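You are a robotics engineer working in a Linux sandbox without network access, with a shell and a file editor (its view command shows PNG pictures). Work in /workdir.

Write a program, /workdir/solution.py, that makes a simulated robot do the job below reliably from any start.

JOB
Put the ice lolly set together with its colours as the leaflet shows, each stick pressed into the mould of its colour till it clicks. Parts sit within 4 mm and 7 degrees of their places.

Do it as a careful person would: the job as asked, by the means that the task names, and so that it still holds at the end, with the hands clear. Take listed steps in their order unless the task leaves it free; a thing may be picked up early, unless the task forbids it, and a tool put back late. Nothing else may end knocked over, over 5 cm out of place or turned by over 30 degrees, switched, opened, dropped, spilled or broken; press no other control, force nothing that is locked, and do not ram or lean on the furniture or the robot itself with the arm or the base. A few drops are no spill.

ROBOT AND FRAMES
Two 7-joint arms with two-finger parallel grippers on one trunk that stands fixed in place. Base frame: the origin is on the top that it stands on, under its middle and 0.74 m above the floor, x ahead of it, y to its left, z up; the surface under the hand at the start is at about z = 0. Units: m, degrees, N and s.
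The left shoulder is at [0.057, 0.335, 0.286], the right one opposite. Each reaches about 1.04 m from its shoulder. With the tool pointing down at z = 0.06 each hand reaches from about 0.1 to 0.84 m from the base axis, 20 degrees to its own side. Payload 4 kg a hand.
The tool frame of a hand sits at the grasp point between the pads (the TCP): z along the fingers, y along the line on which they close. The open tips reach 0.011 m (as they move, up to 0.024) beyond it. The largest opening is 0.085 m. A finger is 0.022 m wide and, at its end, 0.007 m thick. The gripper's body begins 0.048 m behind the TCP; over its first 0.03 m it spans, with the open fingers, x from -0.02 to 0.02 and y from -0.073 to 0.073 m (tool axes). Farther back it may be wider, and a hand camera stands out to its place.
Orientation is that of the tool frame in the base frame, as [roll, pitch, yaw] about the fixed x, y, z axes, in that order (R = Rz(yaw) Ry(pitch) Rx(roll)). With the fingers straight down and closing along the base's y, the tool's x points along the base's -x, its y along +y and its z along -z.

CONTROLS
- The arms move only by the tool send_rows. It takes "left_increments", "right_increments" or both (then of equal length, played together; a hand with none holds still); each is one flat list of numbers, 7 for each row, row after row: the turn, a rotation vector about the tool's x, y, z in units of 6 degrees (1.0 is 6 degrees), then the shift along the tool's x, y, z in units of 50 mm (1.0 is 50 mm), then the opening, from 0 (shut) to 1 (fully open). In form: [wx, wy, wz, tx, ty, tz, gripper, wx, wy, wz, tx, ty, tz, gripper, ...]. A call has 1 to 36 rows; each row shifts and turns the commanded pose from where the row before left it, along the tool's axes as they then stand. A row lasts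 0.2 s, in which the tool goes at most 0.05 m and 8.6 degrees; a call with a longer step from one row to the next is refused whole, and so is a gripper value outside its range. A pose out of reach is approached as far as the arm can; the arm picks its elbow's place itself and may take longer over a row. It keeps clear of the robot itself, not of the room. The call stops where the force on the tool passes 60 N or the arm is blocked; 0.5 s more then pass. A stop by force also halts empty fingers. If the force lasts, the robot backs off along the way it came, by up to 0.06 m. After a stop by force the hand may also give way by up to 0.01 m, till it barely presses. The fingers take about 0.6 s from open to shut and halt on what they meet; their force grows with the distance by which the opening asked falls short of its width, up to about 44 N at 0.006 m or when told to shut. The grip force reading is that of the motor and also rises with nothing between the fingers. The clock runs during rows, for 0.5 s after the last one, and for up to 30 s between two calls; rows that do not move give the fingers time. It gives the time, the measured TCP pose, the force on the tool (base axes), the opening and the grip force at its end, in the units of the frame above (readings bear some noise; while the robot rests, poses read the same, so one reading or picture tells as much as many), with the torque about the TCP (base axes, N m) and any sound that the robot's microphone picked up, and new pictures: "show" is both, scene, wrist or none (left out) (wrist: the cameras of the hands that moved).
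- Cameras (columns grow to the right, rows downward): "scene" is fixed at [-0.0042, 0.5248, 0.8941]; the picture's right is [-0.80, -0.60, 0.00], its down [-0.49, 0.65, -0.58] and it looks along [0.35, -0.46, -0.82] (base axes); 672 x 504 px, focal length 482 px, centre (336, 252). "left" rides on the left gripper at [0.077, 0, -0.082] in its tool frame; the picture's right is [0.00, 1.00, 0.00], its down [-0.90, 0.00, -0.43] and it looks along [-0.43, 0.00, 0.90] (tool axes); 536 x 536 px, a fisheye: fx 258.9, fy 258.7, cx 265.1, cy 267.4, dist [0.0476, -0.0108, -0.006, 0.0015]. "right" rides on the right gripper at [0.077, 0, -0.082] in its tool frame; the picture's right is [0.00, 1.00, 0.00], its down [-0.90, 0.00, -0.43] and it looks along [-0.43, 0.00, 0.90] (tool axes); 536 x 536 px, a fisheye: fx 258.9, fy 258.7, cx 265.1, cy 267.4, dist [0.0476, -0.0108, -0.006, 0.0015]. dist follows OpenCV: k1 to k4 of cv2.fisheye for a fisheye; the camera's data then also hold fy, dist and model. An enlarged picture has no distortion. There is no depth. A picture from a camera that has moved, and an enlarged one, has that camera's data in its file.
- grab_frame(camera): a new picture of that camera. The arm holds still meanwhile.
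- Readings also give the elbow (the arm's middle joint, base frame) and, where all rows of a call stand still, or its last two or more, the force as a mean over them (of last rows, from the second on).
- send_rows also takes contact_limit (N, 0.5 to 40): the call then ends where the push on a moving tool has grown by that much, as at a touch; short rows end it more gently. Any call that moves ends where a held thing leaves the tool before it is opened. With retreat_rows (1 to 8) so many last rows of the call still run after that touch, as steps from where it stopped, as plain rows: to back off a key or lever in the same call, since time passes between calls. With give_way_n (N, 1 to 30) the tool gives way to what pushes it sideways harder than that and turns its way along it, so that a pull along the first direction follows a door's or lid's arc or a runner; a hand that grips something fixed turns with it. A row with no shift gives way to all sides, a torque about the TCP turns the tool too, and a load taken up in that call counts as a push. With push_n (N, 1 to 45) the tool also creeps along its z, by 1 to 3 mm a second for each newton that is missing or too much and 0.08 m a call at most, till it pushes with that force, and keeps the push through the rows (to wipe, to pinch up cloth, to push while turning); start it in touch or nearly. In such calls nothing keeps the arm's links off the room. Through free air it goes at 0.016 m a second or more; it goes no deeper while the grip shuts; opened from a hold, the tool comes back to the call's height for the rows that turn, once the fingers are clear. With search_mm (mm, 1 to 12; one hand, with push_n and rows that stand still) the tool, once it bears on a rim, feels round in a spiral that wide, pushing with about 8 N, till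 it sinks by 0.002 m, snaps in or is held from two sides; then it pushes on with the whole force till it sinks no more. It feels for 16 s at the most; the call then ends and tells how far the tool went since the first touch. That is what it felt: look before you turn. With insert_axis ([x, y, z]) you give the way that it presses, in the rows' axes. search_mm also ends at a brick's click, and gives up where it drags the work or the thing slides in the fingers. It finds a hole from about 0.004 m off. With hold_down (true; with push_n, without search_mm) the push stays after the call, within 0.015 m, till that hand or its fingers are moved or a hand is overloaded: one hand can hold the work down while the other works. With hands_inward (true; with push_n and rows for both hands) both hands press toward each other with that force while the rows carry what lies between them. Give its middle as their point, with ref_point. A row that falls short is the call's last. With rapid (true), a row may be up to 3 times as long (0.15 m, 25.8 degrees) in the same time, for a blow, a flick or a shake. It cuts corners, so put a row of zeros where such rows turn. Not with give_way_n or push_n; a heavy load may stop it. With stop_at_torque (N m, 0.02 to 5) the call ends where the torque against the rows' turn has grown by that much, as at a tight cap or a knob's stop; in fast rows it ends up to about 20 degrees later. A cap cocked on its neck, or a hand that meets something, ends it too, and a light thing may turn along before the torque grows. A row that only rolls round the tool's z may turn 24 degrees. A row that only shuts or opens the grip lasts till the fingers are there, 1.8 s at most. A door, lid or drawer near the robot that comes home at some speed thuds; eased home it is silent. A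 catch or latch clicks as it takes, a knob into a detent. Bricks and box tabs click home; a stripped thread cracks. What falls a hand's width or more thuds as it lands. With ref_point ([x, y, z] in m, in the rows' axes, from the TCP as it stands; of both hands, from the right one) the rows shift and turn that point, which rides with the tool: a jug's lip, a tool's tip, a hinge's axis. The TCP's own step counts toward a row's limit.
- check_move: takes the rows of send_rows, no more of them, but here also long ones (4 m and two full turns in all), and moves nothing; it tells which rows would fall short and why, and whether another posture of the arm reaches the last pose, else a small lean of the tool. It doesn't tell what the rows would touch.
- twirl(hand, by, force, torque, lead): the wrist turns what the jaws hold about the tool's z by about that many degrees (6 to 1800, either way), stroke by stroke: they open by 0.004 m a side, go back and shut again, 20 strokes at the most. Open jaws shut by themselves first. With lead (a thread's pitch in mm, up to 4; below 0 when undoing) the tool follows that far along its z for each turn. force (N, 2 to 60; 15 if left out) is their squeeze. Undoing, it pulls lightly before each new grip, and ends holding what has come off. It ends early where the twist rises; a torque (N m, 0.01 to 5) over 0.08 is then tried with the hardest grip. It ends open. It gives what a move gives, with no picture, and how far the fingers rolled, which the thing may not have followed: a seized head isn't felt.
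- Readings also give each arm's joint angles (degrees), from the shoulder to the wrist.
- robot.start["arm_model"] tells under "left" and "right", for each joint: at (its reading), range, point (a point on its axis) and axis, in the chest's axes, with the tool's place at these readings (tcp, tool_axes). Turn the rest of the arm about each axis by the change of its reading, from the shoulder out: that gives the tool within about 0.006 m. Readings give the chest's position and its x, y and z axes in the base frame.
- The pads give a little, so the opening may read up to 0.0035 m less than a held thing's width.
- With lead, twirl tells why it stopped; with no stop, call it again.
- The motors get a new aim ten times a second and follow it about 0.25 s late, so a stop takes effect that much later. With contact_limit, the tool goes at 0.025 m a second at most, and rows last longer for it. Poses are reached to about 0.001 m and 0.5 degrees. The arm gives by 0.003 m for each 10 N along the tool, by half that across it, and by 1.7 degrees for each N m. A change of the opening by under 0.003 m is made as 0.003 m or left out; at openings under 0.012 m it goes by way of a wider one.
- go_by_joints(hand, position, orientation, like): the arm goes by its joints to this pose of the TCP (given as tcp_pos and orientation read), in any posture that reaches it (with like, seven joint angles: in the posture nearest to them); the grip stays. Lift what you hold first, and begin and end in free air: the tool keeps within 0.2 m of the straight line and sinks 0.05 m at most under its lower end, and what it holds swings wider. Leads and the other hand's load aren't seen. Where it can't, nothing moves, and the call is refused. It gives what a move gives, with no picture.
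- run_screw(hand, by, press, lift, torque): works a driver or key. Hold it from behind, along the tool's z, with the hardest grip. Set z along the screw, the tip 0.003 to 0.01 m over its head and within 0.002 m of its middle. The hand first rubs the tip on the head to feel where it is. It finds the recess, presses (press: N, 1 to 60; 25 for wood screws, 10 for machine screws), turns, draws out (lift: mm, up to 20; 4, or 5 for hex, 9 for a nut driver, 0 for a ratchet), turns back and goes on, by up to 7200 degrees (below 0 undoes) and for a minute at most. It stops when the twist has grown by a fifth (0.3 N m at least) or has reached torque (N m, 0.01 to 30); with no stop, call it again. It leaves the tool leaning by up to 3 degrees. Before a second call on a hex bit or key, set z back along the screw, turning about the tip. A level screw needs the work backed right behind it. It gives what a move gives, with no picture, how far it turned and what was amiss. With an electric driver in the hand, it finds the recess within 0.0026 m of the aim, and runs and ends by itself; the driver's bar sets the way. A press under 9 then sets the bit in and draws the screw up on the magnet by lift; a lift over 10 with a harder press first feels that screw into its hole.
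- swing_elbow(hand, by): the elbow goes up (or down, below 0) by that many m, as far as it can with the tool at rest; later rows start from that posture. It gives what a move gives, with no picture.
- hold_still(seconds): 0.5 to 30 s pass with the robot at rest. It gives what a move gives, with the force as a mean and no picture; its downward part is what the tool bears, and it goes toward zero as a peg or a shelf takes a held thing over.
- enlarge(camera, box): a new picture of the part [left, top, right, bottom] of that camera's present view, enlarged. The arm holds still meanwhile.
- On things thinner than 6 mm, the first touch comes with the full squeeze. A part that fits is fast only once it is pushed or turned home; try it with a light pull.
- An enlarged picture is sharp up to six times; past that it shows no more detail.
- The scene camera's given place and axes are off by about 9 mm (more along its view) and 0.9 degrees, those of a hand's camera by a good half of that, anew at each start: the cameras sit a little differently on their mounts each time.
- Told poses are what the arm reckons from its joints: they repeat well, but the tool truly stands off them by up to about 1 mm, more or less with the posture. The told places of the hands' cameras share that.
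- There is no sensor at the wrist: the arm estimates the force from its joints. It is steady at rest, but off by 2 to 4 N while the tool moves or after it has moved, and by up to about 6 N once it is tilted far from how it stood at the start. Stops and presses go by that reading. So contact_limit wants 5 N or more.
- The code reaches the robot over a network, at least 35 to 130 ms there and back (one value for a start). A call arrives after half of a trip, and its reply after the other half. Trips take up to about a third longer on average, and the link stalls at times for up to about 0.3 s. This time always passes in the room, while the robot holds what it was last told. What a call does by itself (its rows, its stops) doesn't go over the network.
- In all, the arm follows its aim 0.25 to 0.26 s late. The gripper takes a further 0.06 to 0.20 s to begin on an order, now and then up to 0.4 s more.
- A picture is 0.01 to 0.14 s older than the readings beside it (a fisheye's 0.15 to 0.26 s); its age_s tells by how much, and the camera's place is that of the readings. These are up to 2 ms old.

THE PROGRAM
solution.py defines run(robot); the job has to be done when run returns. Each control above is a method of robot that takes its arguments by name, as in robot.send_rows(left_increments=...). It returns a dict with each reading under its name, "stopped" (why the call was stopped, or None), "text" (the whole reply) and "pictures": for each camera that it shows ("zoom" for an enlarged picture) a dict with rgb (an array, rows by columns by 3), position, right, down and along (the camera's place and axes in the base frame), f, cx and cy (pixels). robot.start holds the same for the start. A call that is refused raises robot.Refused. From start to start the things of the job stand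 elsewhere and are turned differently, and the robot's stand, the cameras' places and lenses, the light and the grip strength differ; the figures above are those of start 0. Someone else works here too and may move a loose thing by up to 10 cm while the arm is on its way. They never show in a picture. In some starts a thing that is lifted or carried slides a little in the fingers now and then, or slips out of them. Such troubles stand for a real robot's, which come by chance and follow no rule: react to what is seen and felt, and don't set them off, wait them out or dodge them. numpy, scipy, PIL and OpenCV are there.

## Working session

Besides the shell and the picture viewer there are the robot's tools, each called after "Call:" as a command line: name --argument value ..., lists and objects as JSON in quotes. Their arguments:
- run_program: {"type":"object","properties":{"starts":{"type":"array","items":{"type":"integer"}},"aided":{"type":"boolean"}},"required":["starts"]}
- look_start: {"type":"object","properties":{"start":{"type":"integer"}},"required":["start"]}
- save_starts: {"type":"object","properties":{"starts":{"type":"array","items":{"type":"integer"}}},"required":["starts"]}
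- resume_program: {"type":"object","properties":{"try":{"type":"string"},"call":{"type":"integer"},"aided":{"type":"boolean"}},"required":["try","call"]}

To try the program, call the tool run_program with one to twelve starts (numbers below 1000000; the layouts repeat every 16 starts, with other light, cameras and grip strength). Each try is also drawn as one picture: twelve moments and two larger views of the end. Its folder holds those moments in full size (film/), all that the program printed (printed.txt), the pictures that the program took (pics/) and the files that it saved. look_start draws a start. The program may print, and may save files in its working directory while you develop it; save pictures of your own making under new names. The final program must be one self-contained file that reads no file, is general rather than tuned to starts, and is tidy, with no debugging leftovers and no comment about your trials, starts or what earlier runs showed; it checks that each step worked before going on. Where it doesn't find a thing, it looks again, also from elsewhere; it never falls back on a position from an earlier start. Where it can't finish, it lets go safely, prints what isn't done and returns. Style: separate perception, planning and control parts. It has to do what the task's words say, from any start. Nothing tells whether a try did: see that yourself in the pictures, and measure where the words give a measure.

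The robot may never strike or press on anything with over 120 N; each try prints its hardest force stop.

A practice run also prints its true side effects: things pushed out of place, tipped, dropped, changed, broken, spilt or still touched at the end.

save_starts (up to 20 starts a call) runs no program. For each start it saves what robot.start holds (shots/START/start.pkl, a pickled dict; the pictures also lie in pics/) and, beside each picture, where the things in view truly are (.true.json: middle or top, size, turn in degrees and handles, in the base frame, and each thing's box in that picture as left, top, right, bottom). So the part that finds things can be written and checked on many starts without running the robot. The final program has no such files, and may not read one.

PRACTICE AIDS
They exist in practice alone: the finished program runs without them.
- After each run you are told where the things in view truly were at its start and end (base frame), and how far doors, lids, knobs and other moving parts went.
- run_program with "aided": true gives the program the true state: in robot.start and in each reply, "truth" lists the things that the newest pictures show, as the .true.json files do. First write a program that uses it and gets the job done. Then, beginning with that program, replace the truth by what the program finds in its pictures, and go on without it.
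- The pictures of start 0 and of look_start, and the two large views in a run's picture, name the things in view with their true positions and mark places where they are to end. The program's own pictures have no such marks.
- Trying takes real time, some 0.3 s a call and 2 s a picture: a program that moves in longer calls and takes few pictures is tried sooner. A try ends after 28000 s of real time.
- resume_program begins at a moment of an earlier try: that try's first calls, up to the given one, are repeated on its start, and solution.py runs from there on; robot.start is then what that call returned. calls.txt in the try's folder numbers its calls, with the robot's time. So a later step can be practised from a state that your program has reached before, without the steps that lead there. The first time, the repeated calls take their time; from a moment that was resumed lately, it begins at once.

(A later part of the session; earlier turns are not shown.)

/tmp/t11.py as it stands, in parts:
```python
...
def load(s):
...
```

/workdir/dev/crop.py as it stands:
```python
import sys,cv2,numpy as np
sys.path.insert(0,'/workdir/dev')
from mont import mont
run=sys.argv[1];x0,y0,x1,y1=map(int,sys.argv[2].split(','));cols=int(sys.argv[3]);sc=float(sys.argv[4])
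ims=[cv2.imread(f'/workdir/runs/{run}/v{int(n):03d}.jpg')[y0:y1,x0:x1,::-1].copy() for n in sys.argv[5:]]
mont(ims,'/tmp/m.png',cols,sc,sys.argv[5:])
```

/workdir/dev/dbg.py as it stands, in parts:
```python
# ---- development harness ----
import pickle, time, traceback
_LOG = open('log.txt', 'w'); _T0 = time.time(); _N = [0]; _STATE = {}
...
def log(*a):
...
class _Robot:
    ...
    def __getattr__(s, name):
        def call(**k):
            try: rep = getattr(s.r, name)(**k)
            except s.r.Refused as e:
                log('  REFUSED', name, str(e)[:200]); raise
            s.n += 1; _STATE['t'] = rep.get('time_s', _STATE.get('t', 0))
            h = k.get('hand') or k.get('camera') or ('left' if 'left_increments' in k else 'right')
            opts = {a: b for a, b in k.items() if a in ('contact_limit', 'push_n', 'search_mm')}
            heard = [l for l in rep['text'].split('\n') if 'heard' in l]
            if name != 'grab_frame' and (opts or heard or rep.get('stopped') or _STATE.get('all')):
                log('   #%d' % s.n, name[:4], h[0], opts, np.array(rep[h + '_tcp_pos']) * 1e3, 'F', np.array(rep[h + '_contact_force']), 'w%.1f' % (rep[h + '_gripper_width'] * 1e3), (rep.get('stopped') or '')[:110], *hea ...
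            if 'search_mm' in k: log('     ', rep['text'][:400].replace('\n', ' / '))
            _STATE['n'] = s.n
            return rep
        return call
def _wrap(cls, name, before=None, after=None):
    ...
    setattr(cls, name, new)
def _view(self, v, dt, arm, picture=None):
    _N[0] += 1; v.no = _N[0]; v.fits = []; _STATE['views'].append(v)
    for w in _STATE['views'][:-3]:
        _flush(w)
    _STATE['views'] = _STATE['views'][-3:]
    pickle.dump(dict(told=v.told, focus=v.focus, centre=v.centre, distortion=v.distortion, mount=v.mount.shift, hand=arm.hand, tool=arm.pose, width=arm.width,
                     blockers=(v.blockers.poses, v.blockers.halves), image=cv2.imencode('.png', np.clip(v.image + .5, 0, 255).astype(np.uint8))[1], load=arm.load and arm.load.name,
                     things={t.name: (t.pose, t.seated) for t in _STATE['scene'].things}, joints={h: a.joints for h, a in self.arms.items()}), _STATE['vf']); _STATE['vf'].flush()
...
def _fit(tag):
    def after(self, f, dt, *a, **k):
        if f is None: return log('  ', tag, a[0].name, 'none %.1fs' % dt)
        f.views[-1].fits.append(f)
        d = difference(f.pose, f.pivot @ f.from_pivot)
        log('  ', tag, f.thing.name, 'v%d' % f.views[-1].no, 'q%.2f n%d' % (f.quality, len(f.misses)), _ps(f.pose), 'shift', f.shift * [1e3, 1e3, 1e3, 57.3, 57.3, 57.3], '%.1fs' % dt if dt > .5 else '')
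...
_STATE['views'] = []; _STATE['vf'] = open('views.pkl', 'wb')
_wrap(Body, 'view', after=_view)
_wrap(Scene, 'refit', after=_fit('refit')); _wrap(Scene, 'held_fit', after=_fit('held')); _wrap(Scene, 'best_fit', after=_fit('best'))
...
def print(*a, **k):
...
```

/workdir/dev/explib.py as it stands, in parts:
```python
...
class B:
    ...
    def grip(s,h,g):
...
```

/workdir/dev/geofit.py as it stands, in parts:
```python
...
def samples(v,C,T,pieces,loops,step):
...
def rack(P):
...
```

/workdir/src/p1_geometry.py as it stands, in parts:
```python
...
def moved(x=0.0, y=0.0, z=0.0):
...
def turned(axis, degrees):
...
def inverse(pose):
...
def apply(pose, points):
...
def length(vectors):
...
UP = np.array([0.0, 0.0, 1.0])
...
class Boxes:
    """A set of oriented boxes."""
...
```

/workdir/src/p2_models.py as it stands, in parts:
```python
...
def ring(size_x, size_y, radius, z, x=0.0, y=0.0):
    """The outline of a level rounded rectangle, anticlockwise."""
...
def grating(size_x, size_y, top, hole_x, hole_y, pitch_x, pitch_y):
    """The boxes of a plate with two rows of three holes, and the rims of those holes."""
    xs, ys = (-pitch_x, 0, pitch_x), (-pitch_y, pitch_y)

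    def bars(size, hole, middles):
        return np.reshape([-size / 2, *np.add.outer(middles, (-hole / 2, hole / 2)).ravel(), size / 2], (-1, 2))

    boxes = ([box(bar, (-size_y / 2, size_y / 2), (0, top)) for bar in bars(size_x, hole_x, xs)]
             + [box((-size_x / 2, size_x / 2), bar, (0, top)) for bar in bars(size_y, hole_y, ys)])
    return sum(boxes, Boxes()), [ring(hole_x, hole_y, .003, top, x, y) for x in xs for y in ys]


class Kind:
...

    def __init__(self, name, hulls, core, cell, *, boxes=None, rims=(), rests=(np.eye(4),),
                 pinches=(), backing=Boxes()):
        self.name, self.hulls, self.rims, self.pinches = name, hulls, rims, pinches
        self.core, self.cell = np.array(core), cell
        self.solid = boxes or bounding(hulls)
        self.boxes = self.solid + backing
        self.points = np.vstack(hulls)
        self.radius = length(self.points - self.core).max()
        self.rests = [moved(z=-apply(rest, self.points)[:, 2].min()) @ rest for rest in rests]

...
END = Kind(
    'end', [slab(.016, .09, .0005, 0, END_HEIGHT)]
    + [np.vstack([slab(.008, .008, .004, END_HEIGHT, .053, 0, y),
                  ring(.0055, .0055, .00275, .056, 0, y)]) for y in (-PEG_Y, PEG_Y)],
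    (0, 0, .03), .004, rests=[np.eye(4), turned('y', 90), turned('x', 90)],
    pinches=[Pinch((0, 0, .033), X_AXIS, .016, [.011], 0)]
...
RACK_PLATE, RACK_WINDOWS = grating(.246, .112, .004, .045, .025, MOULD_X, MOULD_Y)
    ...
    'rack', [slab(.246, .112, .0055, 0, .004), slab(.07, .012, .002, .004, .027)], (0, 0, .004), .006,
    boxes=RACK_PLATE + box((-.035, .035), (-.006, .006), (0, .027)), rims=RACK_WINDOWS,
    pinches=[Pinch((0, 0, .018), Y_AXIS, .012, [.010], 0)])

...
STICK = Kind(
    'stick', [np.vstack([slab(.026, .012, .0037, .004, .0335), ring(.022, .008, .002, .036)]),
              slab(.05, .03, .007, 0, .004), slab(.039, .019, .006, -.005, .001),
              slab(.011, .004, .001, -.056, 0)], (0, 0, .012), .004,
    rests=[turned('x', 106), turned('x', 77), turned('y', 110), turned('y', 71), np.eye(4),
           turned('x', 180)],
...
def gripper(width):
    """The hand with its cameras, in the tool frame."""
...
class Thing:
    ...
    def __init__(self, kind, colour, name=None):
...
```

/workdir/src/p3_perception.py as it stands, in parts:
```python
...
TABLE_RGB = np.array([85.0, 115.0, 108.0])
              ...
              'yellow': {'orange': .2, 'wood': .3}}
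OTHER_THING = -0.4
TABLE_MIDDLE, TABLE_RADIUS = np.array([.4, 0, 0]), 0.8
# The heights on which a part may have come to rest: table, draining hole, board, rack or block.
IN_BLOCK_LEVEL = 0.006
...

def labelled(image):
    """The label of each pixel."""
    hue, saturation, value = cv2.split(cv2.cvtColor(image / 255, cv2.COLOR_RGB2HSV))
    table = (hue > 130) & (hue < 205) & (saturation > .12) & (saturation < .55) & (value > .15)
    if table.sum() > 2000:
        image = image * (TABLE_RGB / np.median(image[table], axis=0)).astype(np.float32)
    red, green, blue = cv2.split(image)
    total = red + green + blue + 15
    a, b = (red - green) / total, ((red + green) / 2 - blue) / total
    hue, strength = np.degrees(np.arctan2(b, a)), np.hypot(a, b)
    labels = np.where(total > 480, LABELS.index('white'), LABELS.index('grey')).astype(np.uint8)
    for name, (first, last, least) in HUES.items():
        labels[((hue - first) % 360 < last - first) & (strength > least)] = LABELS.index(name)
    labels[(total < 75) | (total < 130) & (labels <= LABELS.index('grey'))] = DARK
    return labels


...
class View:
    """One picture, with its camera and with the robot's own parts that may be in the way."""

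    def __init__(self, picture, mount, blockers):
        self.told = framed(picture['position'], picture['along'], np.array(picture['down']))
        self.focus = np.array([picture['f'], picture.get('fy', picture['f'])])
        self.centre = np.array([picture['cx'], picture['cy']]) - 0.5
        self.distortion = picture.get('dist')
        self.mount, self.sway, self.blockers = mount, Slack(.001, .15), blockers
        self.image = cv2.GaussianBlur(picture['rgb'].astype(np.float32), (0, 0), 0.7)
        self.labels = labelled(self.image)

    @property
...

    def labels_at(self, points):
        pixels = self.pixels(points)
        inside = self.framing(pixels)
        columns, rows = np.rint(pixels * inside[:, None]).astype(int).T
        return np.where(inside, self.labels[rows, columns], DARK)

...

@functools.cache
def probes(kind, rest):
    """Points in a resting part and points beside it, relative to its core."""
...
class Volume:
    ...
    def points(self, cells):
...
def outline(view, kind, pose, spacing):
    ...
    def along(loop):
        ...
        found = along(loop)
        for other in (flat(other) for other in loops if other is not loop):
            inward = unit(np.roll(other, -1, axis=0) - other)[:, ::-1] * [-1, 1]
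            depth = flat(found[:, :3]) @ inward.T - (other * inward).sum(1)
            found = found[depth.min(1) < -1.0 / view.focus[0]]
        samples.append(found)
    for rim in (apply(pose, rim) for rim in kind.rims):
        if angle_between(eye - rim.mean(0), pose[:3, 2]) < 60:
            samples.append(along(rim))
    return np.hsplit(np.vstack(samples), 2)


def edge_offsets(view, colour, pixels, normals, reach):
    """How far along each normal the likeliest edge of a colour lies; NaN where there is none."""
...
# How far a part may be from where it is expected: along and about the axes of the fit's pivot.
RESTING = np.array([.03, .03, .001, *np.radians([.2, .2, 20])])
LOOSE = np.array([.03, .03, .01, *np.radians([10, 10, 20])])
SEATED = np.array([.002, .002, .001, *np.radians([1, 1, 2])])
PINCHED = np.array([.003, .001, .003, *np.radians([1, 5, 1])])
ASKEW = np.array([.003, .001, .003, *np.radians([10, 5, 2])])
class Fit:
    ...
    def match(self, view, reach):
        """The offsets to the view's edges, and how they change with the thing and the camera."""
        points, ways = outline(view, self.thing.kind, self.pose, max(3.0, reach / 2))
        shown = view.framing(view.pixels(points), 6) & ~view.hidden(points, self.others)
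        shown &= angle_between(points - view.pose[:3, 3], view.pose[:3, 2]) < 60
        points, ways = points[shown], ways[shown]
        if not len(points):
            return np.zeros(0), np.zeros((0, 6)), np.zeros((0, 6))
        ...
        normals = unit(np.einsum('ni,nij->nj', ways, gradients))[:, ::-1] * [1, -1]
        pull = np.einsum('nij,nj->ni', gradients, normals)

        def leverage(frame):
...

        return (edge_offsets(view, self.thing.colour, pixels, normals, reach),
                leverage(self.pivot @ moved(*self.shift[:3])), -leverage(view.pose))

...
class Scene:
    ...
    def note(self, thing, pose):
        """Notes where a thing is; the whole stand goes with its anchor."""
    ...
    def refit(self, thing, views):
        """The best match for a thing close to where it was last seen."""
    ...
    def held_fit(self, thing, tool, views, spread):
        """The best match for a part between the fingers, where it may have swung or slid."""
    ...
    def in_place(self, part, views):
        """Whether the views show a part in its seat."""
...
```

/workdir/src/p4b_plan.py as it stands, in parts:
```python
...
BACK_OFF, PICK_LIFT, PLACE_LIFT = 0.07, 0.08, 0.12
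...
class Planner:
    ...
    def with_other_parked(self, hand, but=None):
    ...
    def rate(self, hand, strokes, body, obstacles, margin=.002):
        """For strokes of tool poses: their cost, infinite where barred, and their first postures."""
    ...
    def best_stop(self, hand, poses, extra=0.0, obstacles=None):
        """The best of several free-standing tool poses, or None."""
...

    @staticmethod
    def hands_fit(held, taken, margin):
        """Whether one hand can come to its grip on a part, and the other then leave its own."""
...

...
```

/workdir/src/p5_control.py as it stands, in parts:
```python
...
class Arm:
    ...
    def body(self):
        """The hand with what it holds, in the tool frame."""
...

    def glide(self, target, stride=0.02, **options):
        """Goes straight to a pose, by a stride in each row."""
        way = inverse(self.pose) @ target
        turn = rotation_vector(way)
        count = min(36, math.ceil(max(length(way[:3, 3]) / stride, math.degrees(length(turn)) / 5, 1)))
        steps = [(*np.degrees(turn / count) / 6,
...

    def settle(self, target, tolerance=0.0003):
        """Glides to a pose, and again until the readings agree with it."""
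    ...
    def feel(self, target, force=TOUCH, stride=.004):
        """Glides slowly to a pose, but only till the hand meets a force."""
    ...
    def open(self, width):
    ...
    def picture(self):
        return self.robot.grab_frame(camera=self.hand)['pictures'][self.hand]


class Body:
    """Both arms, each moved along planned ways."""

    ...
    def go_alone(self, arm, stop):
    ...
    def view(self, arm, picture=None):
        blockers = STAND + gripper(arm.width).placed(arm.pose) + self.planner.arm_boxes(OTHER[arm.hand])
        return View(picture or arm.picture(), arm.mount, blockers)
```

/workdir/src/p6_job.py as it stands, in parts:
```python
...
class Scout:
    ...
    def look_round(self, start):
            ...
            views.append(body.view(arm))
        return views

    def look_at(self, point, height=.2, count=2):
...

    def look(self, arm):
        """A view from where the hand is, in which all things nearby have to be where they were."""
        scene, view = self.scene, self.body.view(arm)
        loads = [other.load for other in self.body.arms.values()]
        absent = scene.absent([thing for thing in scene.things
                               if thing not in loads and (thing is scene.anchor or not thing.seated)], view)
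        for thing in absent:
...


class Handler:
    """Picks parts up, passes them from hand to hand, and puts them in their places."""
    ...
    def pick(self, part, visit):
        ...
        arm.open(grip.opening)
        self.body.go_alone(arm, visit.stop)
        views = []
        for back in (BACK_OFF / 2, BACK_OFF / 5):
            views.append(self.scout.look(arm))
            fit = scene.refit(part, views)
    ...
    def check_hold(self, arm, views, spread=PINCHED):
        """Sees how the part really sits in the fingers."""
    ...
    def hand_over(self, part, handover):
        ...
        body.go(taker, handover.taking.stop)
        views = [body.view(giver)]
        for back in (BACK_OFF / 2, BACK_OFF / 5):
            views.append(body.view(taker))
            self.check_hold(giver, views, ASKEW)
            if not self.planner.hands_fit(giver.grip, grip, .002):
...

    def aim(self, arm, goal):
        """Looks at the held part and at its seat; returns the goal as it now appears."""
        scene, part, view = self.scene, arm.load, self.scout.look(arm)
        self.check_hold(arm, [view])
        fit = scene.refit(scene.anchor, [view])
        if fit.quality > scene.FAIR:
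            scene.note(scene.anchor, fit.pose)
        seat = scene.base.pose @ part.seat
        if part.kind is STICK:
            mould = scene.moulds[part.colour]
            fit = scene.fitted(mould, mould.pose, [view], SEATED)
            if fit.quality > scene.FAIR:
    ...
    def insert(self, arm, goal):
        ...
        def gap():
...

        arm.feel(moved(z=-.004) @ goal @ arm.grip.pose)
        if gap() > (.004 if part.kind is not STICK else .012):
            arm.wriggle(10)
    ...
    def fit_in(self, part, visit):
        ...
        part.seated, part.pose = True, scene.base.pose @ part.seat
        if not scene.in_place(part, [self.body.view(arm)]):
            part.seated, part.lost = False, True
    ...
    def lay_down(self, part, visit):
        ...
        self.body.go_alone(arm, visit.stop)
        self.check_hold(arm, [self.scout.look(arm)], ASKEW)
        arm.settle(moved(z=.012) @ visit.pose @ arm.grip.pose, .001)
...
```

View /tmp/m.png

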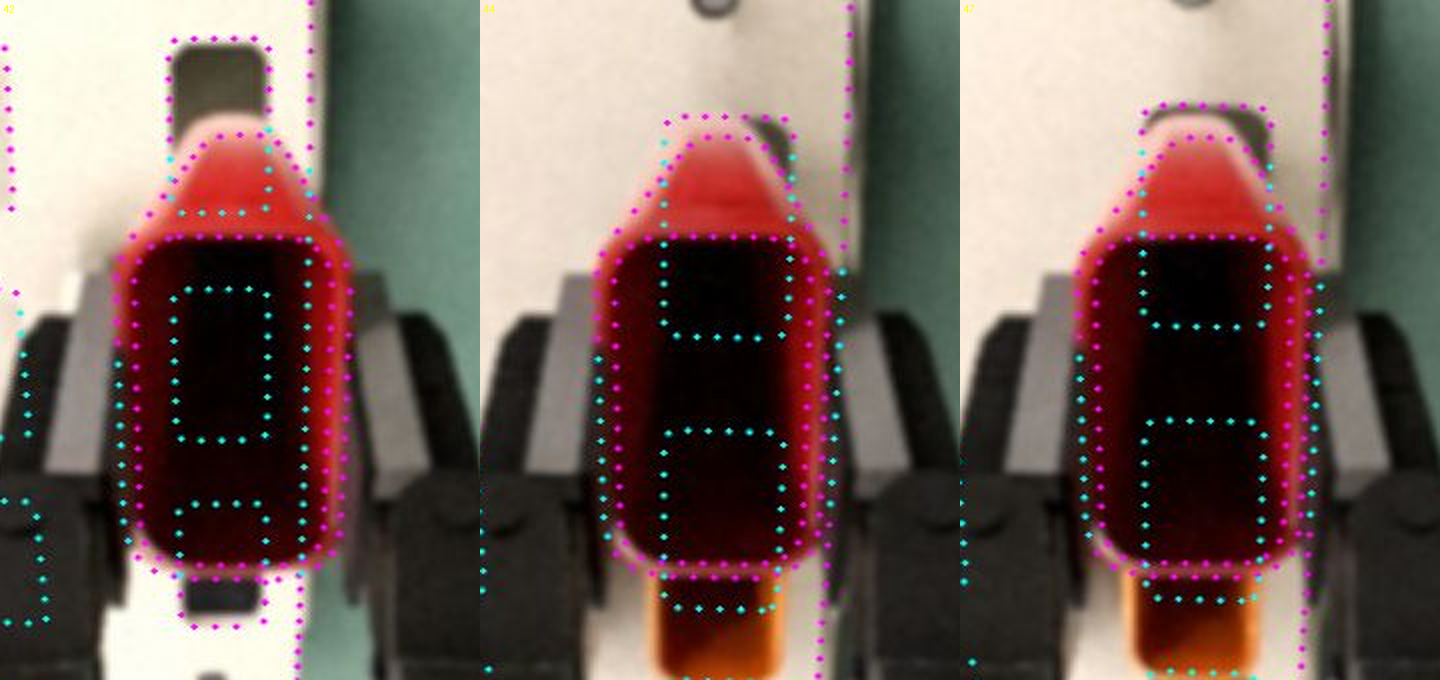

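```bash
cd /workdir; ls runs/*/pics | grep -i zoom | wc -l; f=$(ls runs/00[3-8]*/pics/*zoom*.json | head -40); for x in $f; do python - "$x" <<'E'
import json,sys
from PIL import Image
d=json.load(open(sys.argv[1]));print(sys.argv[1][5:-5],Image.open(sys.argv[1][:-5]+'.png').size,round(d['f']),d['cx'],d['cy'])
E
done | head -30; cat $(echo $f | cut -d' ' -f1); echo; python -c "
import json;d=json.load(open('shots/0/pics/000_left.true.json'));print({k:v for k,v in d.items() if k!='things'});print(d['things'][:3])"; cat runs/011_start0/pics/000_left.json
```

```text
106
003_start3/pics/001_zoom (672, 504) 1368 545.5 478.3
003_start3/pics/002_zoom (672, 504) 3490 1248.2 967.7
003_start3/pics/003_zoom (672, 504) 3102 698.9 1045.0
003_start3/pics/004_zoom (672, 504) 3102 1012.5 552.2
003_start3/pics/005_zoom (672, 504) 2908 508.2 722.4
003_start3/pics/006_zoom (536, 536) 278 -59.5 595.1
003_start3/pics/007_zoom (536, 536) 435 403.9 698.7
003_start3/pics/008_zoom (536, 536) 594 397.2 319.4
004_start2/pics/012_zoom (536, 536) 451 260.7 266.3
004_start2/pics/015_zoom (536, 536) 451 260.7 266.3
004_start2/pics/019_zoom (536, 536) 451 260.7 266.3
004_start2/pics/022_zoom (536, 536) 451 260.7 266.3
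004_start2/pics/026_zoom (536, 536) 451 260.7 266.3
004_start2/pics/029_zoom (536, 536) 451 260.7 266.3
004_start2/pics/032_zoom (536, 536) 406 261.1 266.4
004_start2/pics/036_zoom (536, 536) 406 261.1 266.4
004_start2/pics/039_zoom (536, 536) 406 261.1 266.4
004_start2/pics/043_zoom (536, 536) 406 261.1 266.4
004_start2/pics/046_zoom (536, 536) 406 261.1 266.4
004_start2/pics/049_zoom (536, 536) 715 258.4 265.9
004_start2/pics/051_zoom (536, 536) 715 258.4 265.9
004_start2/pics/055_zoom (536, 536) 946 256.3 265.5
004_start2/pics/057_zoom (536, 536) 946 256.3 265.5
004_start2/pics/060_zoom (536, 536) 946 256.3 265.5
004_start2/pics/062_zoom (536, 536) 946 256.3 265.5
004_start2/pics/065_zoom (536, 536) 946 256.3 265.5
004_start2/pics/069_zoom (536, 536) 946 256.3 265.5
004_start2/pics/071_zoom (536, 536) 946 256.3 265.5
004_start2/pics/074_zoom (536, 536) 946 256.3 265.5
004_start2/pics/079_zoom (536, 536) 816 257.6 265.6
{"position": [-0.0007, 0.2295, 1.3661], "right": [-0.5129, -0.8585, 0.0], "down": [-0.7977, 0.4766, -0.3695], "along": [0.3172, -0.1895, -0.9292], "f": 1368.4, "cx": 545.5, "cy": 478.3, "age_s": 0.09}
{'time_s': 0.0}
[{'name': 'lolly stand base', 'centre': [0.321, 0.125, 0.008], 'size': [0.262, 0.128, 0.015], 'yaw': -105.0, 'tilt': 0, 'foot_top_z': [0.0, 0.015], 'box': [46, 15, 276, 184]}, {'name': 'stand end', 'centre': [0.471, 0.056, 0.028], 'size': [0.016, 0.09, 0.056], 'yaw': -3.0, 'tilt': 0, 'foot_top_z': [0.0, 0.056], 'box': [79, 201, 153, 228]}, {'name': 'stand end', 'centre': [0.471, 0.185, 0.028], 'size': [0.016, 0.09, 0.056], 'yaw': 16.0, 'tilt': 0, 'foot_top_z': [0.0, 0.056], 'box': [168, 189, 245, 230]}]
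{"position": [0.4046, 0.2538, 0.3325], "right": [-0.0013, 1.0, 0.0001], "down": [0.9023, 0.0012, 0.431], "along": [0.431, 0.0008, -0.9023], "f": 258.9, "cx": 265.1, "cy": 267.4, "fy": 258.7, "dist": [0.0476, -0.0108, -0.006, 0.0015], "model": "fisheye", "age_s": 0.254}Exception ignored on flushing sys.stdout:
BrokenPipeError: [Errno 32] Broken pipe
Exception ignored on flushing sys.stdout:
BrokenPipeError: [Errno 32] Broken pipe
Exception ignored on flushing sys.stdout:
BrokenPipeError: [Errno 32] Broken pipe
Exception ignored on flushing sys.stdout:
BrokenPipeError: [Errno 32] Broken pipe
Exception ignored on flushing sys.stdout:
BrokenPipeError: [Errno 32] Broken pipe
Exception ignored on flushing sys.stdout:
BrokenPipeError: [Errno 32] Broken pipe
Exception ignored on flushing sys.stdout:
BrokenPipeError: [Errno 32] Broken pipe
Exception ignored on flushing sys.stdout:
BrokenPipeError: [Errno 32] Broken pipe
Exception ignored on flushing sys.stdout:
BrokenPipeError: [Errno 32] Broken pipe
Exception ignored on flushing sys.stdout:
BrokenPipeError: [Errno 32] Broken pipe
```

```bash
cd /workdir; grep -v "^.....       time_s" runs/011_start2/log.txt | awk '/PLAN/{f=1} f' | grep -E "PLAN|PRINT|insert|heard" | cut -c1-150 | head -50
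```

```text
   66 PLAN #23 second end ('1.8', 'right p0 lean15 pen0', None, 'right p0 lean15 pen0') 0.1s
  116 PLAN #37 second end ('1.2', None, None, 'right p0 lean15 pen0') 0.1s
  131   insert (310.9 130.9 18.6|-0.0 -0.5 90.5) goal (310.6 131.0 5.0|0.0 0.0 90.6)
  133   inserted True [ 0.1 -0.1  2.3]
  135 PLAN #57 first end ('1.0', 'left p0 lean0 pen0', None, 'left p0 lean0 pen0') 0.1s
  162 PLAN #74 first end ('0.5', None, None, 'left p0 lean0 pen0') 0.1s
  181   insert (308.6 -90.6 18.4|-0.3 0.2 90.8) goal (308.5 -90.9 5.0|0.0 0.0 91.0)
  200   inserted False [-0.8  1.1 10. ]
  204 PRINT Trying again: the first end did not go home.
  204 PLAN #96 first end ('1.6', None, None, 'left p0 lean7 pen0') 0.1s
  218   insert (307.8 -89.0 17.8|-0.0 -0.1 92.2) goal (307.6 -89.2 5.0|0.0 0.0 91.9)
  238   inserted False [-1.3 -0.1  9.5]
  241 PRINT Trying again: the first end did not go home.
  241 PLAN #117 first end ('1.4', None, None, 'left p0 lean8 pen0') 0.1s
  255   insert (313.6 -88.3 18.2|-0.1 0.1 93.8) goal (312.9 -88.7 5.0|0.0 0.0 93.7)
  275   inserted False [0.7 1.2 9.4]
  278 PRINT Trying again: the first end did not go home.
  278 PLAN #138 first end ('1.5', None, None, 'left p0 lean6 pen0') 0.1s
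  292   insert (312.6 -88.4 19.2|-0.0 -0.2 95.3) goal (312.4 -89.0 5.0|0.0 0.0 95.2)
  311   inserted False [0.7 2.7 9.7]
  314 PRINT Trying again: the first end did not go home.
  314 PLAN #158 first end ('1.9', None, None, 'left p0 lean9 pen0') 0.1s
  325 PRINT Trying again: the first end cannot go in as it is held.
  325 PLAN #171 first end None 0.1s
  325 PLAN #171 first end ('0.6', None, None, 'left p0 lean13 pen0') 0.9s
  337 PLAN #179 first end ('0.6', 'left p0 lean0 pen0', None, 'left p0 lean0 pen0') 0.2s
  351 PLAN #192 first end ('0.5', None, None, 'left p0 lean0 pen0') 0.1s
  354    #194 go_b l {} [299.4 -93.5 169.2] F [0.1 1.3 1.2] w0.0 stopped (left hand): the held thing left the tool; the commanded pose is now the meas
  354 PRINT Trying again: the first end slipped out of the left hand.
  363 PLAN #202 first end None 0.1s
  363 PLAN #202 first end None 1.0s
  363 PRINT Giving up: there is no way to bring the first end to its place.
  374 PRINT Not done: rack, red mould, orange mould, yellow mould, green mould, blue mould, purple mould, red stick, orange stick, yellow stick, green
```

```bash
cd /workdir; grep -v "^.....       time_s" runs/011_start0/log.txt | awk '/PLAN.*rack/{f=1} f' | head -22 | cut -c1-150; python dev/crop.py 011_start0 0,0,1072,1072 2 0.65 29 30 32 33
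```

```text
  205 PLAN #112 rack ('1.0', 'left p0 lean0 pen0', None, 'left p0 lean0 pen0') 0.0s
  220    refit rack v28 q0.87 n482 (320.0 -216.6 -0.3|0.1 0.1 88.0) shift [ 0.2  0.4 -0.3 -0.1  0.1  0.1] 
  222    refit rack v29 q0.90 n1008 (320.0 -216.5 -0.1|0.0 0.1 88.0) shift [ 0.   0.1 -0.1 -0.1  0.  -0. ] 
  227    #126 send l {'contact_limit': 6.0} [ 319.4 -216.3   31.4] F [ 1.3  0.5 -0.7] w33.6 
  230 PLAN #128 rack ('0.4', None, None, 'left p0 lean0 pen0') 0.0s
  235    held rack v30 q0.86 n539 (322.6 127.2 170.0|0.2 0.1 76.6) shift [-0.3  1.7  0.5 -0.  -0.1  0.1] 
  235    refit base v30 q0.00 n98 (323.9 128.5 -0.3|-0.0 0.1 -103.2) shift [-0.8  2.  -0.3  0.  -0.   0.2] 
  239    held rack v31 q0.86 n538 (325.1 126.1 86.7|-0.4 -0.1 76.6) shift [ 0.1 -0.2 -0.4  0.1 -0.2 -0.1] 
  239    refit base v31 q0.84 n107 (325.5 125.8 0.6|0.0 0.1 -103.3) shift [ 0.7 -0.7  0.6  0.1 -0.   0. ] 
  242    held rack v32 q0.87 n519 (325.2 125.6 69.3|-0.3 -0.1 76.5) shift [-0.   0.3 -0.4 -0.1  0.   0.1] 
  242    refit base v32 q0.82 n102 (323.3 126.4 0.7|0.0 0.0 -103.3) shift [-2.1  0.5  0.7  0.  -0.  -0. ] 
  246   insert (324.0 125.9 63.7|-0.0 0.2 76.5) goal (323.3 126.4 50.0|0.0 0.0 76.7)
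  247    #146 send l {'contact_limit': 6.0} [325.  125.7  92.3] F [ 1.9 -0.4 -1.2] w12.0 stopped in row 3 (left hand): the force on the tool changed b
  253    #147 send l {'push_n': 10, 'search_mm': 4} [326.1 127.5  82.1] F [-0.3  0.1  0.7] w12.0 stopped in row 2 (left hand): it sank and bears again
  254    #148 send l {'contact_limit': 6.0} [326.  127.5  82.1] F [-0.5  0.   0.4] w12.0 stopped in row 2 (left hand): the force on the tool changed b
  254   inserted True [1.8 2.5 0.7]
  256    seated rack v33 q0.82 n478 (325.1 128.2 50.6|-0.2 -0.0 -103.2) shift [1.8 1.9 0.6 0.  0.2 0.2] 
  256 PLAN #151 orange mould ('1.5', 'left p1 lean0 pen0', None, 'left p1 lean0 pen0') 0.1s
  263    refit orange mould v34 q0.75 n135 (382.0 511.1 -1.3|0.2 -0.0 22.2) shift [-0.4  1.  -1.3  0.2  0.  -0.1] 
  266    refit orange mould v35 q0.79 n300 (382.0 510.9 -1.7|0.2 -0.1 21.8) shift [-0.  -0.2 -1.7  0.2  0.  -0.3] 
  270    #163 send l {'contact_limit': 6.0} [381.9 510.7  81. ] F [ 1.4  0.  -0.2] w67.5 
  273 PLAN #165 orange mould ('0.7', None, None, 'left p1 lean0 pen0') 0.1s
```

View /tmp/m.png

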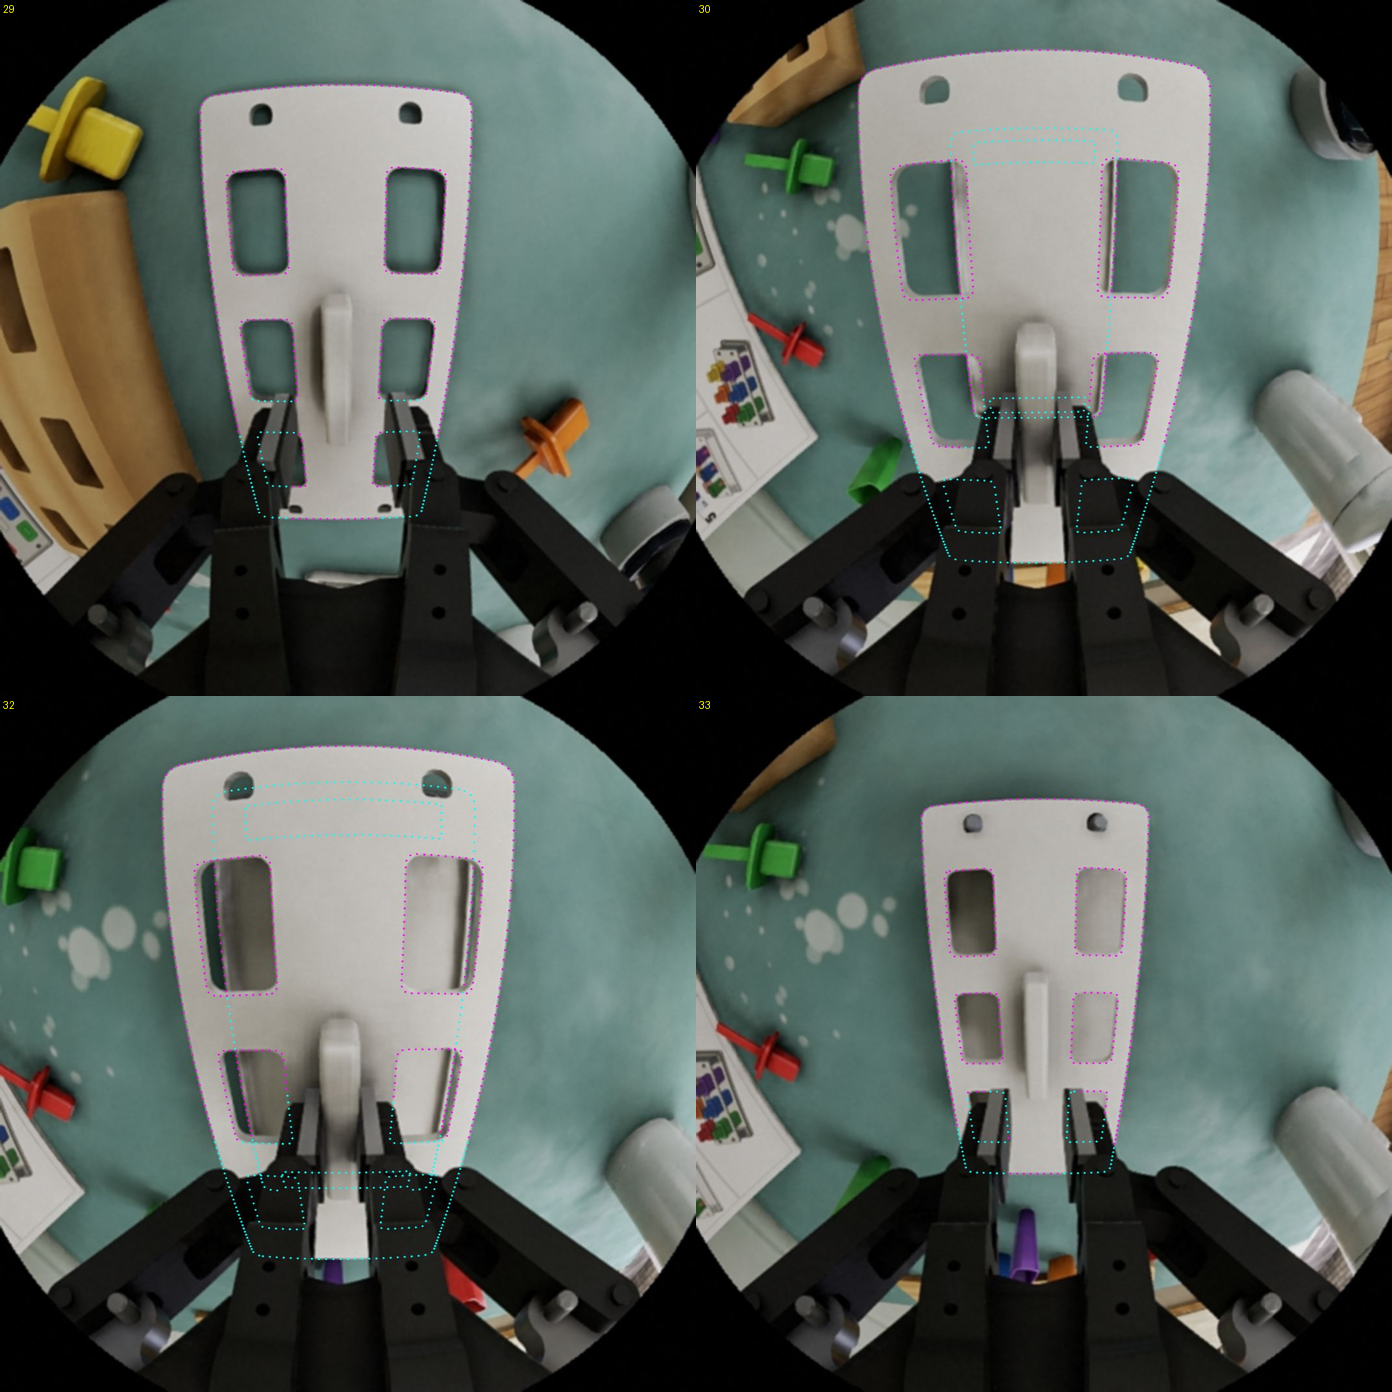

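```bash
cd /workdir; cp -r src /tmp/src_ctx3; python - <<'E'
import re
def sub(f,a,b,n=1):
    s=open(f).read(); assert s.count(a)>=1,(f,a); assert n!=1 or s.count(a)==1,(f,a,s.count(a)); open(f,'w').write(s.replace(a,b))
f='src/p2_models.py'
sub(f,"""boxes=None, rims=(), rests=(np.eye(4),),
                 pinches=(), backing=Boxes()):
        self.name, self.hulls, self.rims, self.pinches = name, hulls, rims, pinches
        self.core, self.cell = np.array(core), cell""","""boxes=None, rims=(), rim_depth=0.0,
                 rests=(np.eye(4),), pinches=(), backing=Boxes()):
        self.name, self.hulls, self.rims, self.pinches = name, hulls, rims, pinches
        self.core, self.cell, self.rim_depth = np.array(core), cell, rim_depth""")
sub(f,"rims=RACK_WINDOWS,\n","rims=RACK_WINDOWS, rim_depth=.004,\n")
sub(f,"[ring(hole_x, hole_y, .003, top, x, y)","[ring(hole_x, hole_y, .0055, top, x, y)")
f='src/p3_perception.py'
sub(f,'''def labelled(image):
    """The label of each pixel."""
    hue, saturation, value = cv2.split(cv2.cvtColor(image / 255, cv2.COLOR_RGB2HSV))
    table = (hue > 130) & (hue < 205) & (saturation > .12) & (saturation < .55) & (value > .15)
    if table.sum() > 2000:
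        image = image * (TABLE_RGB / np.median(image[table], axis=0)).astype(np.float32)
    red''','''def balance(image):
    """The gains for red, green and blue that give the table top its usual colour."""
    hue, saturation, value = cv2.split(cv2.cvtColor(image / 255, cv2.COLOR_RGB2HSV))
    table = (hue > 130) & (hue < 205) & (saturation > .12) & (saturation < .55) & (value > .15)
    return np.float32(TABLE_RGB / np.median(image[table], axis=0) if table.sum() > 2000 else (1, 1, 1))


def labelled(image):
    """The label of each pixel of a balanced picture."""
    red''')
sub(f,"def __init__(self, picture, mount, blockers):","def __init__(self, picture, mount, blockers, gains=None):")
sub(f,"        self.labels = labelled(self.image)\n","""        self.gains = balance(self.image) if gains is None else gains
        self.labels = labelled(self.image * self.gains)
        self.grain = math.sqrt(max(self.focus[0] / FISHEYE_FOCUS, 1.0))
""")
sub(f,"OTHER_THING = -0.4\n","OTHER_THING = -0.4\nFISHEYE_FOCUS = 260.0\n")
sub(f,'''    def labels_at(self, points):''','''    def square_round(self, points):
        """The left, top, right and bottom of a square of the picture that shows the points."""
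        pixels, size = self.pixels(points), len(self.labels)
        half = np.clip(np.ptp(pixels, axis=0).max() / 2 + 12, 55, size / 2)
        middle = np.clip((pixels.min(0) + pixels.max(0)) / 2, half, size - half)
        return [int(side) for side in (*middle - half, *middle + half)]

    def labels_at(self, points):''')
sub(f,'''            samples.append(along(rim))
''','''            found = along(rim)
            wall_shows = (np.cross(pose[:3, 2], found[:, 3:]) * (eye - found[:, :3])).sum(1) > 0
            found[wall_shows, :3] -= kind.rim_depth * pose[:3, 2]
            samples.append(found)
''')
sub(f,"self.pose, max(3.0, reach / 2))","self.pose, max(3.0, reach / 2) * view.grain)")
sub(f,"pull = np.einsum('nij,nj->ni', gradients, normals)\n","pull = np.einsum('nij,nj->ni', gradients, normals) / view.grain\n")
sub(f,"return (edge_offsets(view, self.thing.colour, pixels, normals, reach),","return (edge_offsets(view, self.thing.colour, pixels, normals, reach * view.grain) / view.grain,")
sub(f,"RESTING = np.array([.03, .03, .001, *np.radians([.2, .2, 20])])","RESTING = np.array([.03, .03, .0003, *np.radians([.1, .1, 20])])")
f='src/p5_control.py'
sub(f,'''        return self.robot.grab_frame(camera=self.hand)['pictures'][self.hand]
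''','''        return self.robot.grab_frame(camera=self.hand)['pictures'][self.hand]

    def enlargement(self, square):
        return self.robot.enlarge(camera=self.hand, box=square)['pictures']['zoom']
''')
sub(f,'''        return View(picture or arm.picture(), arm.mount, blockers)
''','''        return View(picture or arm.picture(), arm.mount, blockers)

    def close_views(self, arm, thing):
        """A wide view, and an enlarged one of a thing in it unless that is large enough."""
        wide = self.view(arm)
        square = wide.square_round(apply(thing.pose, thing.kind.points))
        if square[2] - square[0] > 300:
            return [wide]
        return [wide, View(arm.enlargement(square), arm.mount, wide.blockers, wide.gains)]
''')
sub(f,"def glide(self, target, stride=0.02, **options):\n        \"\"\"Goes straight to a pose, by a stride in each row.\"\"\"","def glide(self, target, stride=0.02, **options):\n        \"\"\"Goes straight to a pose, by a stride and a turn to match in each row.\"\"\"")
sub(f,"math.degrees(length(turn)) / 5, 1)))","math.degrees(length(turn)) / min(5, 1000 * stride), 1)))")
f='src/p4b_plan.py'
sub(f,'''@functools.cache
def grips_of''','''def hooking(goal, side_x, side_y, tilt):
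    """The poses by which an end dips one corner into its socket, draws the base flush and rights itself."""
    corner = moved(side_x * .008, side_y * .045)
    steps = ((tilt, 4, -.0015, .014), (tilt, 4, -.0015, .0073), (tilt, 4, .0018, .0073),
             (0, 4, .003, .006), (0, 4, .003, .002), (0, 0, .0025, .001))
    return np.array([goal @ corner @ moved(side_x * out, side_y * out, rise) @ turned('y', side_x * across)
                     @ turned('x', -side_y * along) @ inverse(corner) for across, along, out, rise in steps])


@functools.cache
def grips_of''')
sub(f,'''    @staticmethod
    def hands_fit''','''    def hooking_way(self, arm, goal):
        """The tool's poses by which a held end best goes into its socket."""
        choices = list(itertools.product((-1, 1), (-1, 1), (16, 10, 0)))
        strokes = np.array([[arm.pose, *hooking(goal, *choice) @ arm.grip.pose] for choice in choices])
        costs, _ = self.rate(arm.hand, strokes, gripper(arm.width), self.with_other_parked(arm.hand, arm.load))
        return strokes[(np.minimum(costs, 99) - [tilt for _, _, tilt in choices]).argmin(), 1:]

    def stop_beside(self, hand, stop, pose):
        """A stop to the side of another, from which the camera sees past the held rack."""
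        return self.best_stop(hand, [moved(*(aside * pose[:3, 1] + rise * UP)) @ stop.pose
                                     for aside in (-.2, .2) for rise in (0, .04)])

    @staticmethod
    def hands_fit''')
f='src/p6_job.py'
sub(f,'''    def look(self, arm):
        """A view from where the hand is, in which all things nearby have to be where they were."""
        scene, view = self.scene, self.body.view(arm)''','''    def look(self, arm, part):
        """Views of a part from where the hand is, in which all things nearby have to be where they were."""
        scene, views = self.scene, self.body.close_views(arm, part)''')
sub(f,"not thing.seated)], view)","not thing.seated)], views[0])")
sub(f,"        return view\n","        return views\n")
sub(f,"views.append(self.scout.look(arm))","views += self.scout.look(arm, part)")
sub(f,'''        views = [body.view(giver)]
        for back in (BACK_OFF / 2, BACK_OFF / 5):
            views.append(body.view(taker))
''','''        views = body.close_views(giver, part)
        for back in (BACK_OFF / 2, BACK_OFF / 5):
            views += body.close_views(taker, part)
''')
sub(f,'''        scene, part, view = self.scene, arm.load, self.scout.look(arm)
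        self.check_hold(arm, [view])
        fit = scene.refit(scene.anchor, [view])
        if fit.quality > scene.FAIR:
            scene.note(scene.anchor, fit.pose)
''','''        scene, part, views = self.scene, arm.load, self.scout.look(arm, arm.load)
        self.check_hold(arm, views)
        if part is not scene.rack:
            self.see_stand(views)
''')
sub(f,"mould.pose, [view], SEATED)","mould.pose, views, SEATED)")
sub(f,'''    def aim(self''','''    def see_stand(self, views):
        fit = self.scene.refit(self.scene.anchor, views)
        if fit.quality > self.scene.FAIR:
            self.scene.note(self.scene.anchor, fit.pose)

    def aim(self''')
sub(f,'''        arm.feel(moved(z=-.004) @ goal @ arm.grip.pose)
        if gap() >''','''        if part.kind is END:
            above, *way = self.planner.hooking_way(arm, goal)
            arm.settle(above)
            for pose in way:
                if arm.feel(pose, 10, .002)['stopped']:
                    return False
            arm.feel(moved(z=-.005) @ arm.pose, stride=.002)
            return gap() < .004
        arm.feel(moved(z=-.004) @ goal @ arm.grip.pose)
        if gap() >''')
sub(f,'''        self.body.go_alone(arm, visit.stop)
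        for rise in (.025, .008, .003):''','''        beside = part is scene.rack and self.planner.stop_beside(arm.hand, visit.stop, goal)
        if beside:
            self.body.go_alone(arm, beside)
            self.see_stand(self.scout.look(arm, scene.base))
        self.body.go_alone(arm, visit.stop)
        for rise in (.014, .006):''')
sub(f,"scene.in_place(part, [self.body.view(arm)])","scene.in_place(part, self.body.close_views(arm, part))")
sub(f,"self.check_hold(arm, [self.scout.look(arm)], ASKEW)","self.check_hold(arm, self.scout.look(arm, part), ASKEW)")
f='dev/dbg.py'
sub(f,"def _view(self, v, dt, arm, picture=None):","def _view(self, v, dt, arm, picture=None):\n    if isinstance(v, list):\n        if len(v) < 2: return\n        v = v[1]")
sub(f,"_wrap(Body, 'view', after=_view)","_wrap(Body, 'view', after=_view); _wrap(Body, 'close_views', after=_view)")
sub(f,"mount=v.mount.shift,","mount=v.mount.shift, gains=v.gains,")
sub(f,"        f.views[-1].fits.append(f)\n","        for v in f.views[-2:]: v.fits.append(f)\n")
sub(f,"if name != 'grab_frame' and","if name not in ('grab_frame', 'enlarge') and")
sub(f,"(rep.get('stopped') or '')[:110], *heard)","re.sub(r'stopped in |\\(.* hand\\)|;.*|the force on the tool changed by as much as was asked', '', rep.get('stopped') or '')[:90], *heard)")
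sub(f,"import pickle, time, traceback","import pickle, re, time, traceback")
sub(f,"            if 'search_mm' in k: log('     ', rep['text'][:400].replace('\\n', ' / '))\n","")
E
cat > dev/trust.py <<'E'
_check = Handler.check_hold
def _trusting(self, arm, views, spread=PINCHED):
    if spread is PINCHED and arm.load.kind is not STICK:
        self.scene.held_fit(arm.load, arm.pose, views, spread)
    else:
        _check(self, arm, views, spread)
Handler.check_hold = _trusting
E
python dev/build.py dbg trust
```

```text
1862 lines
```

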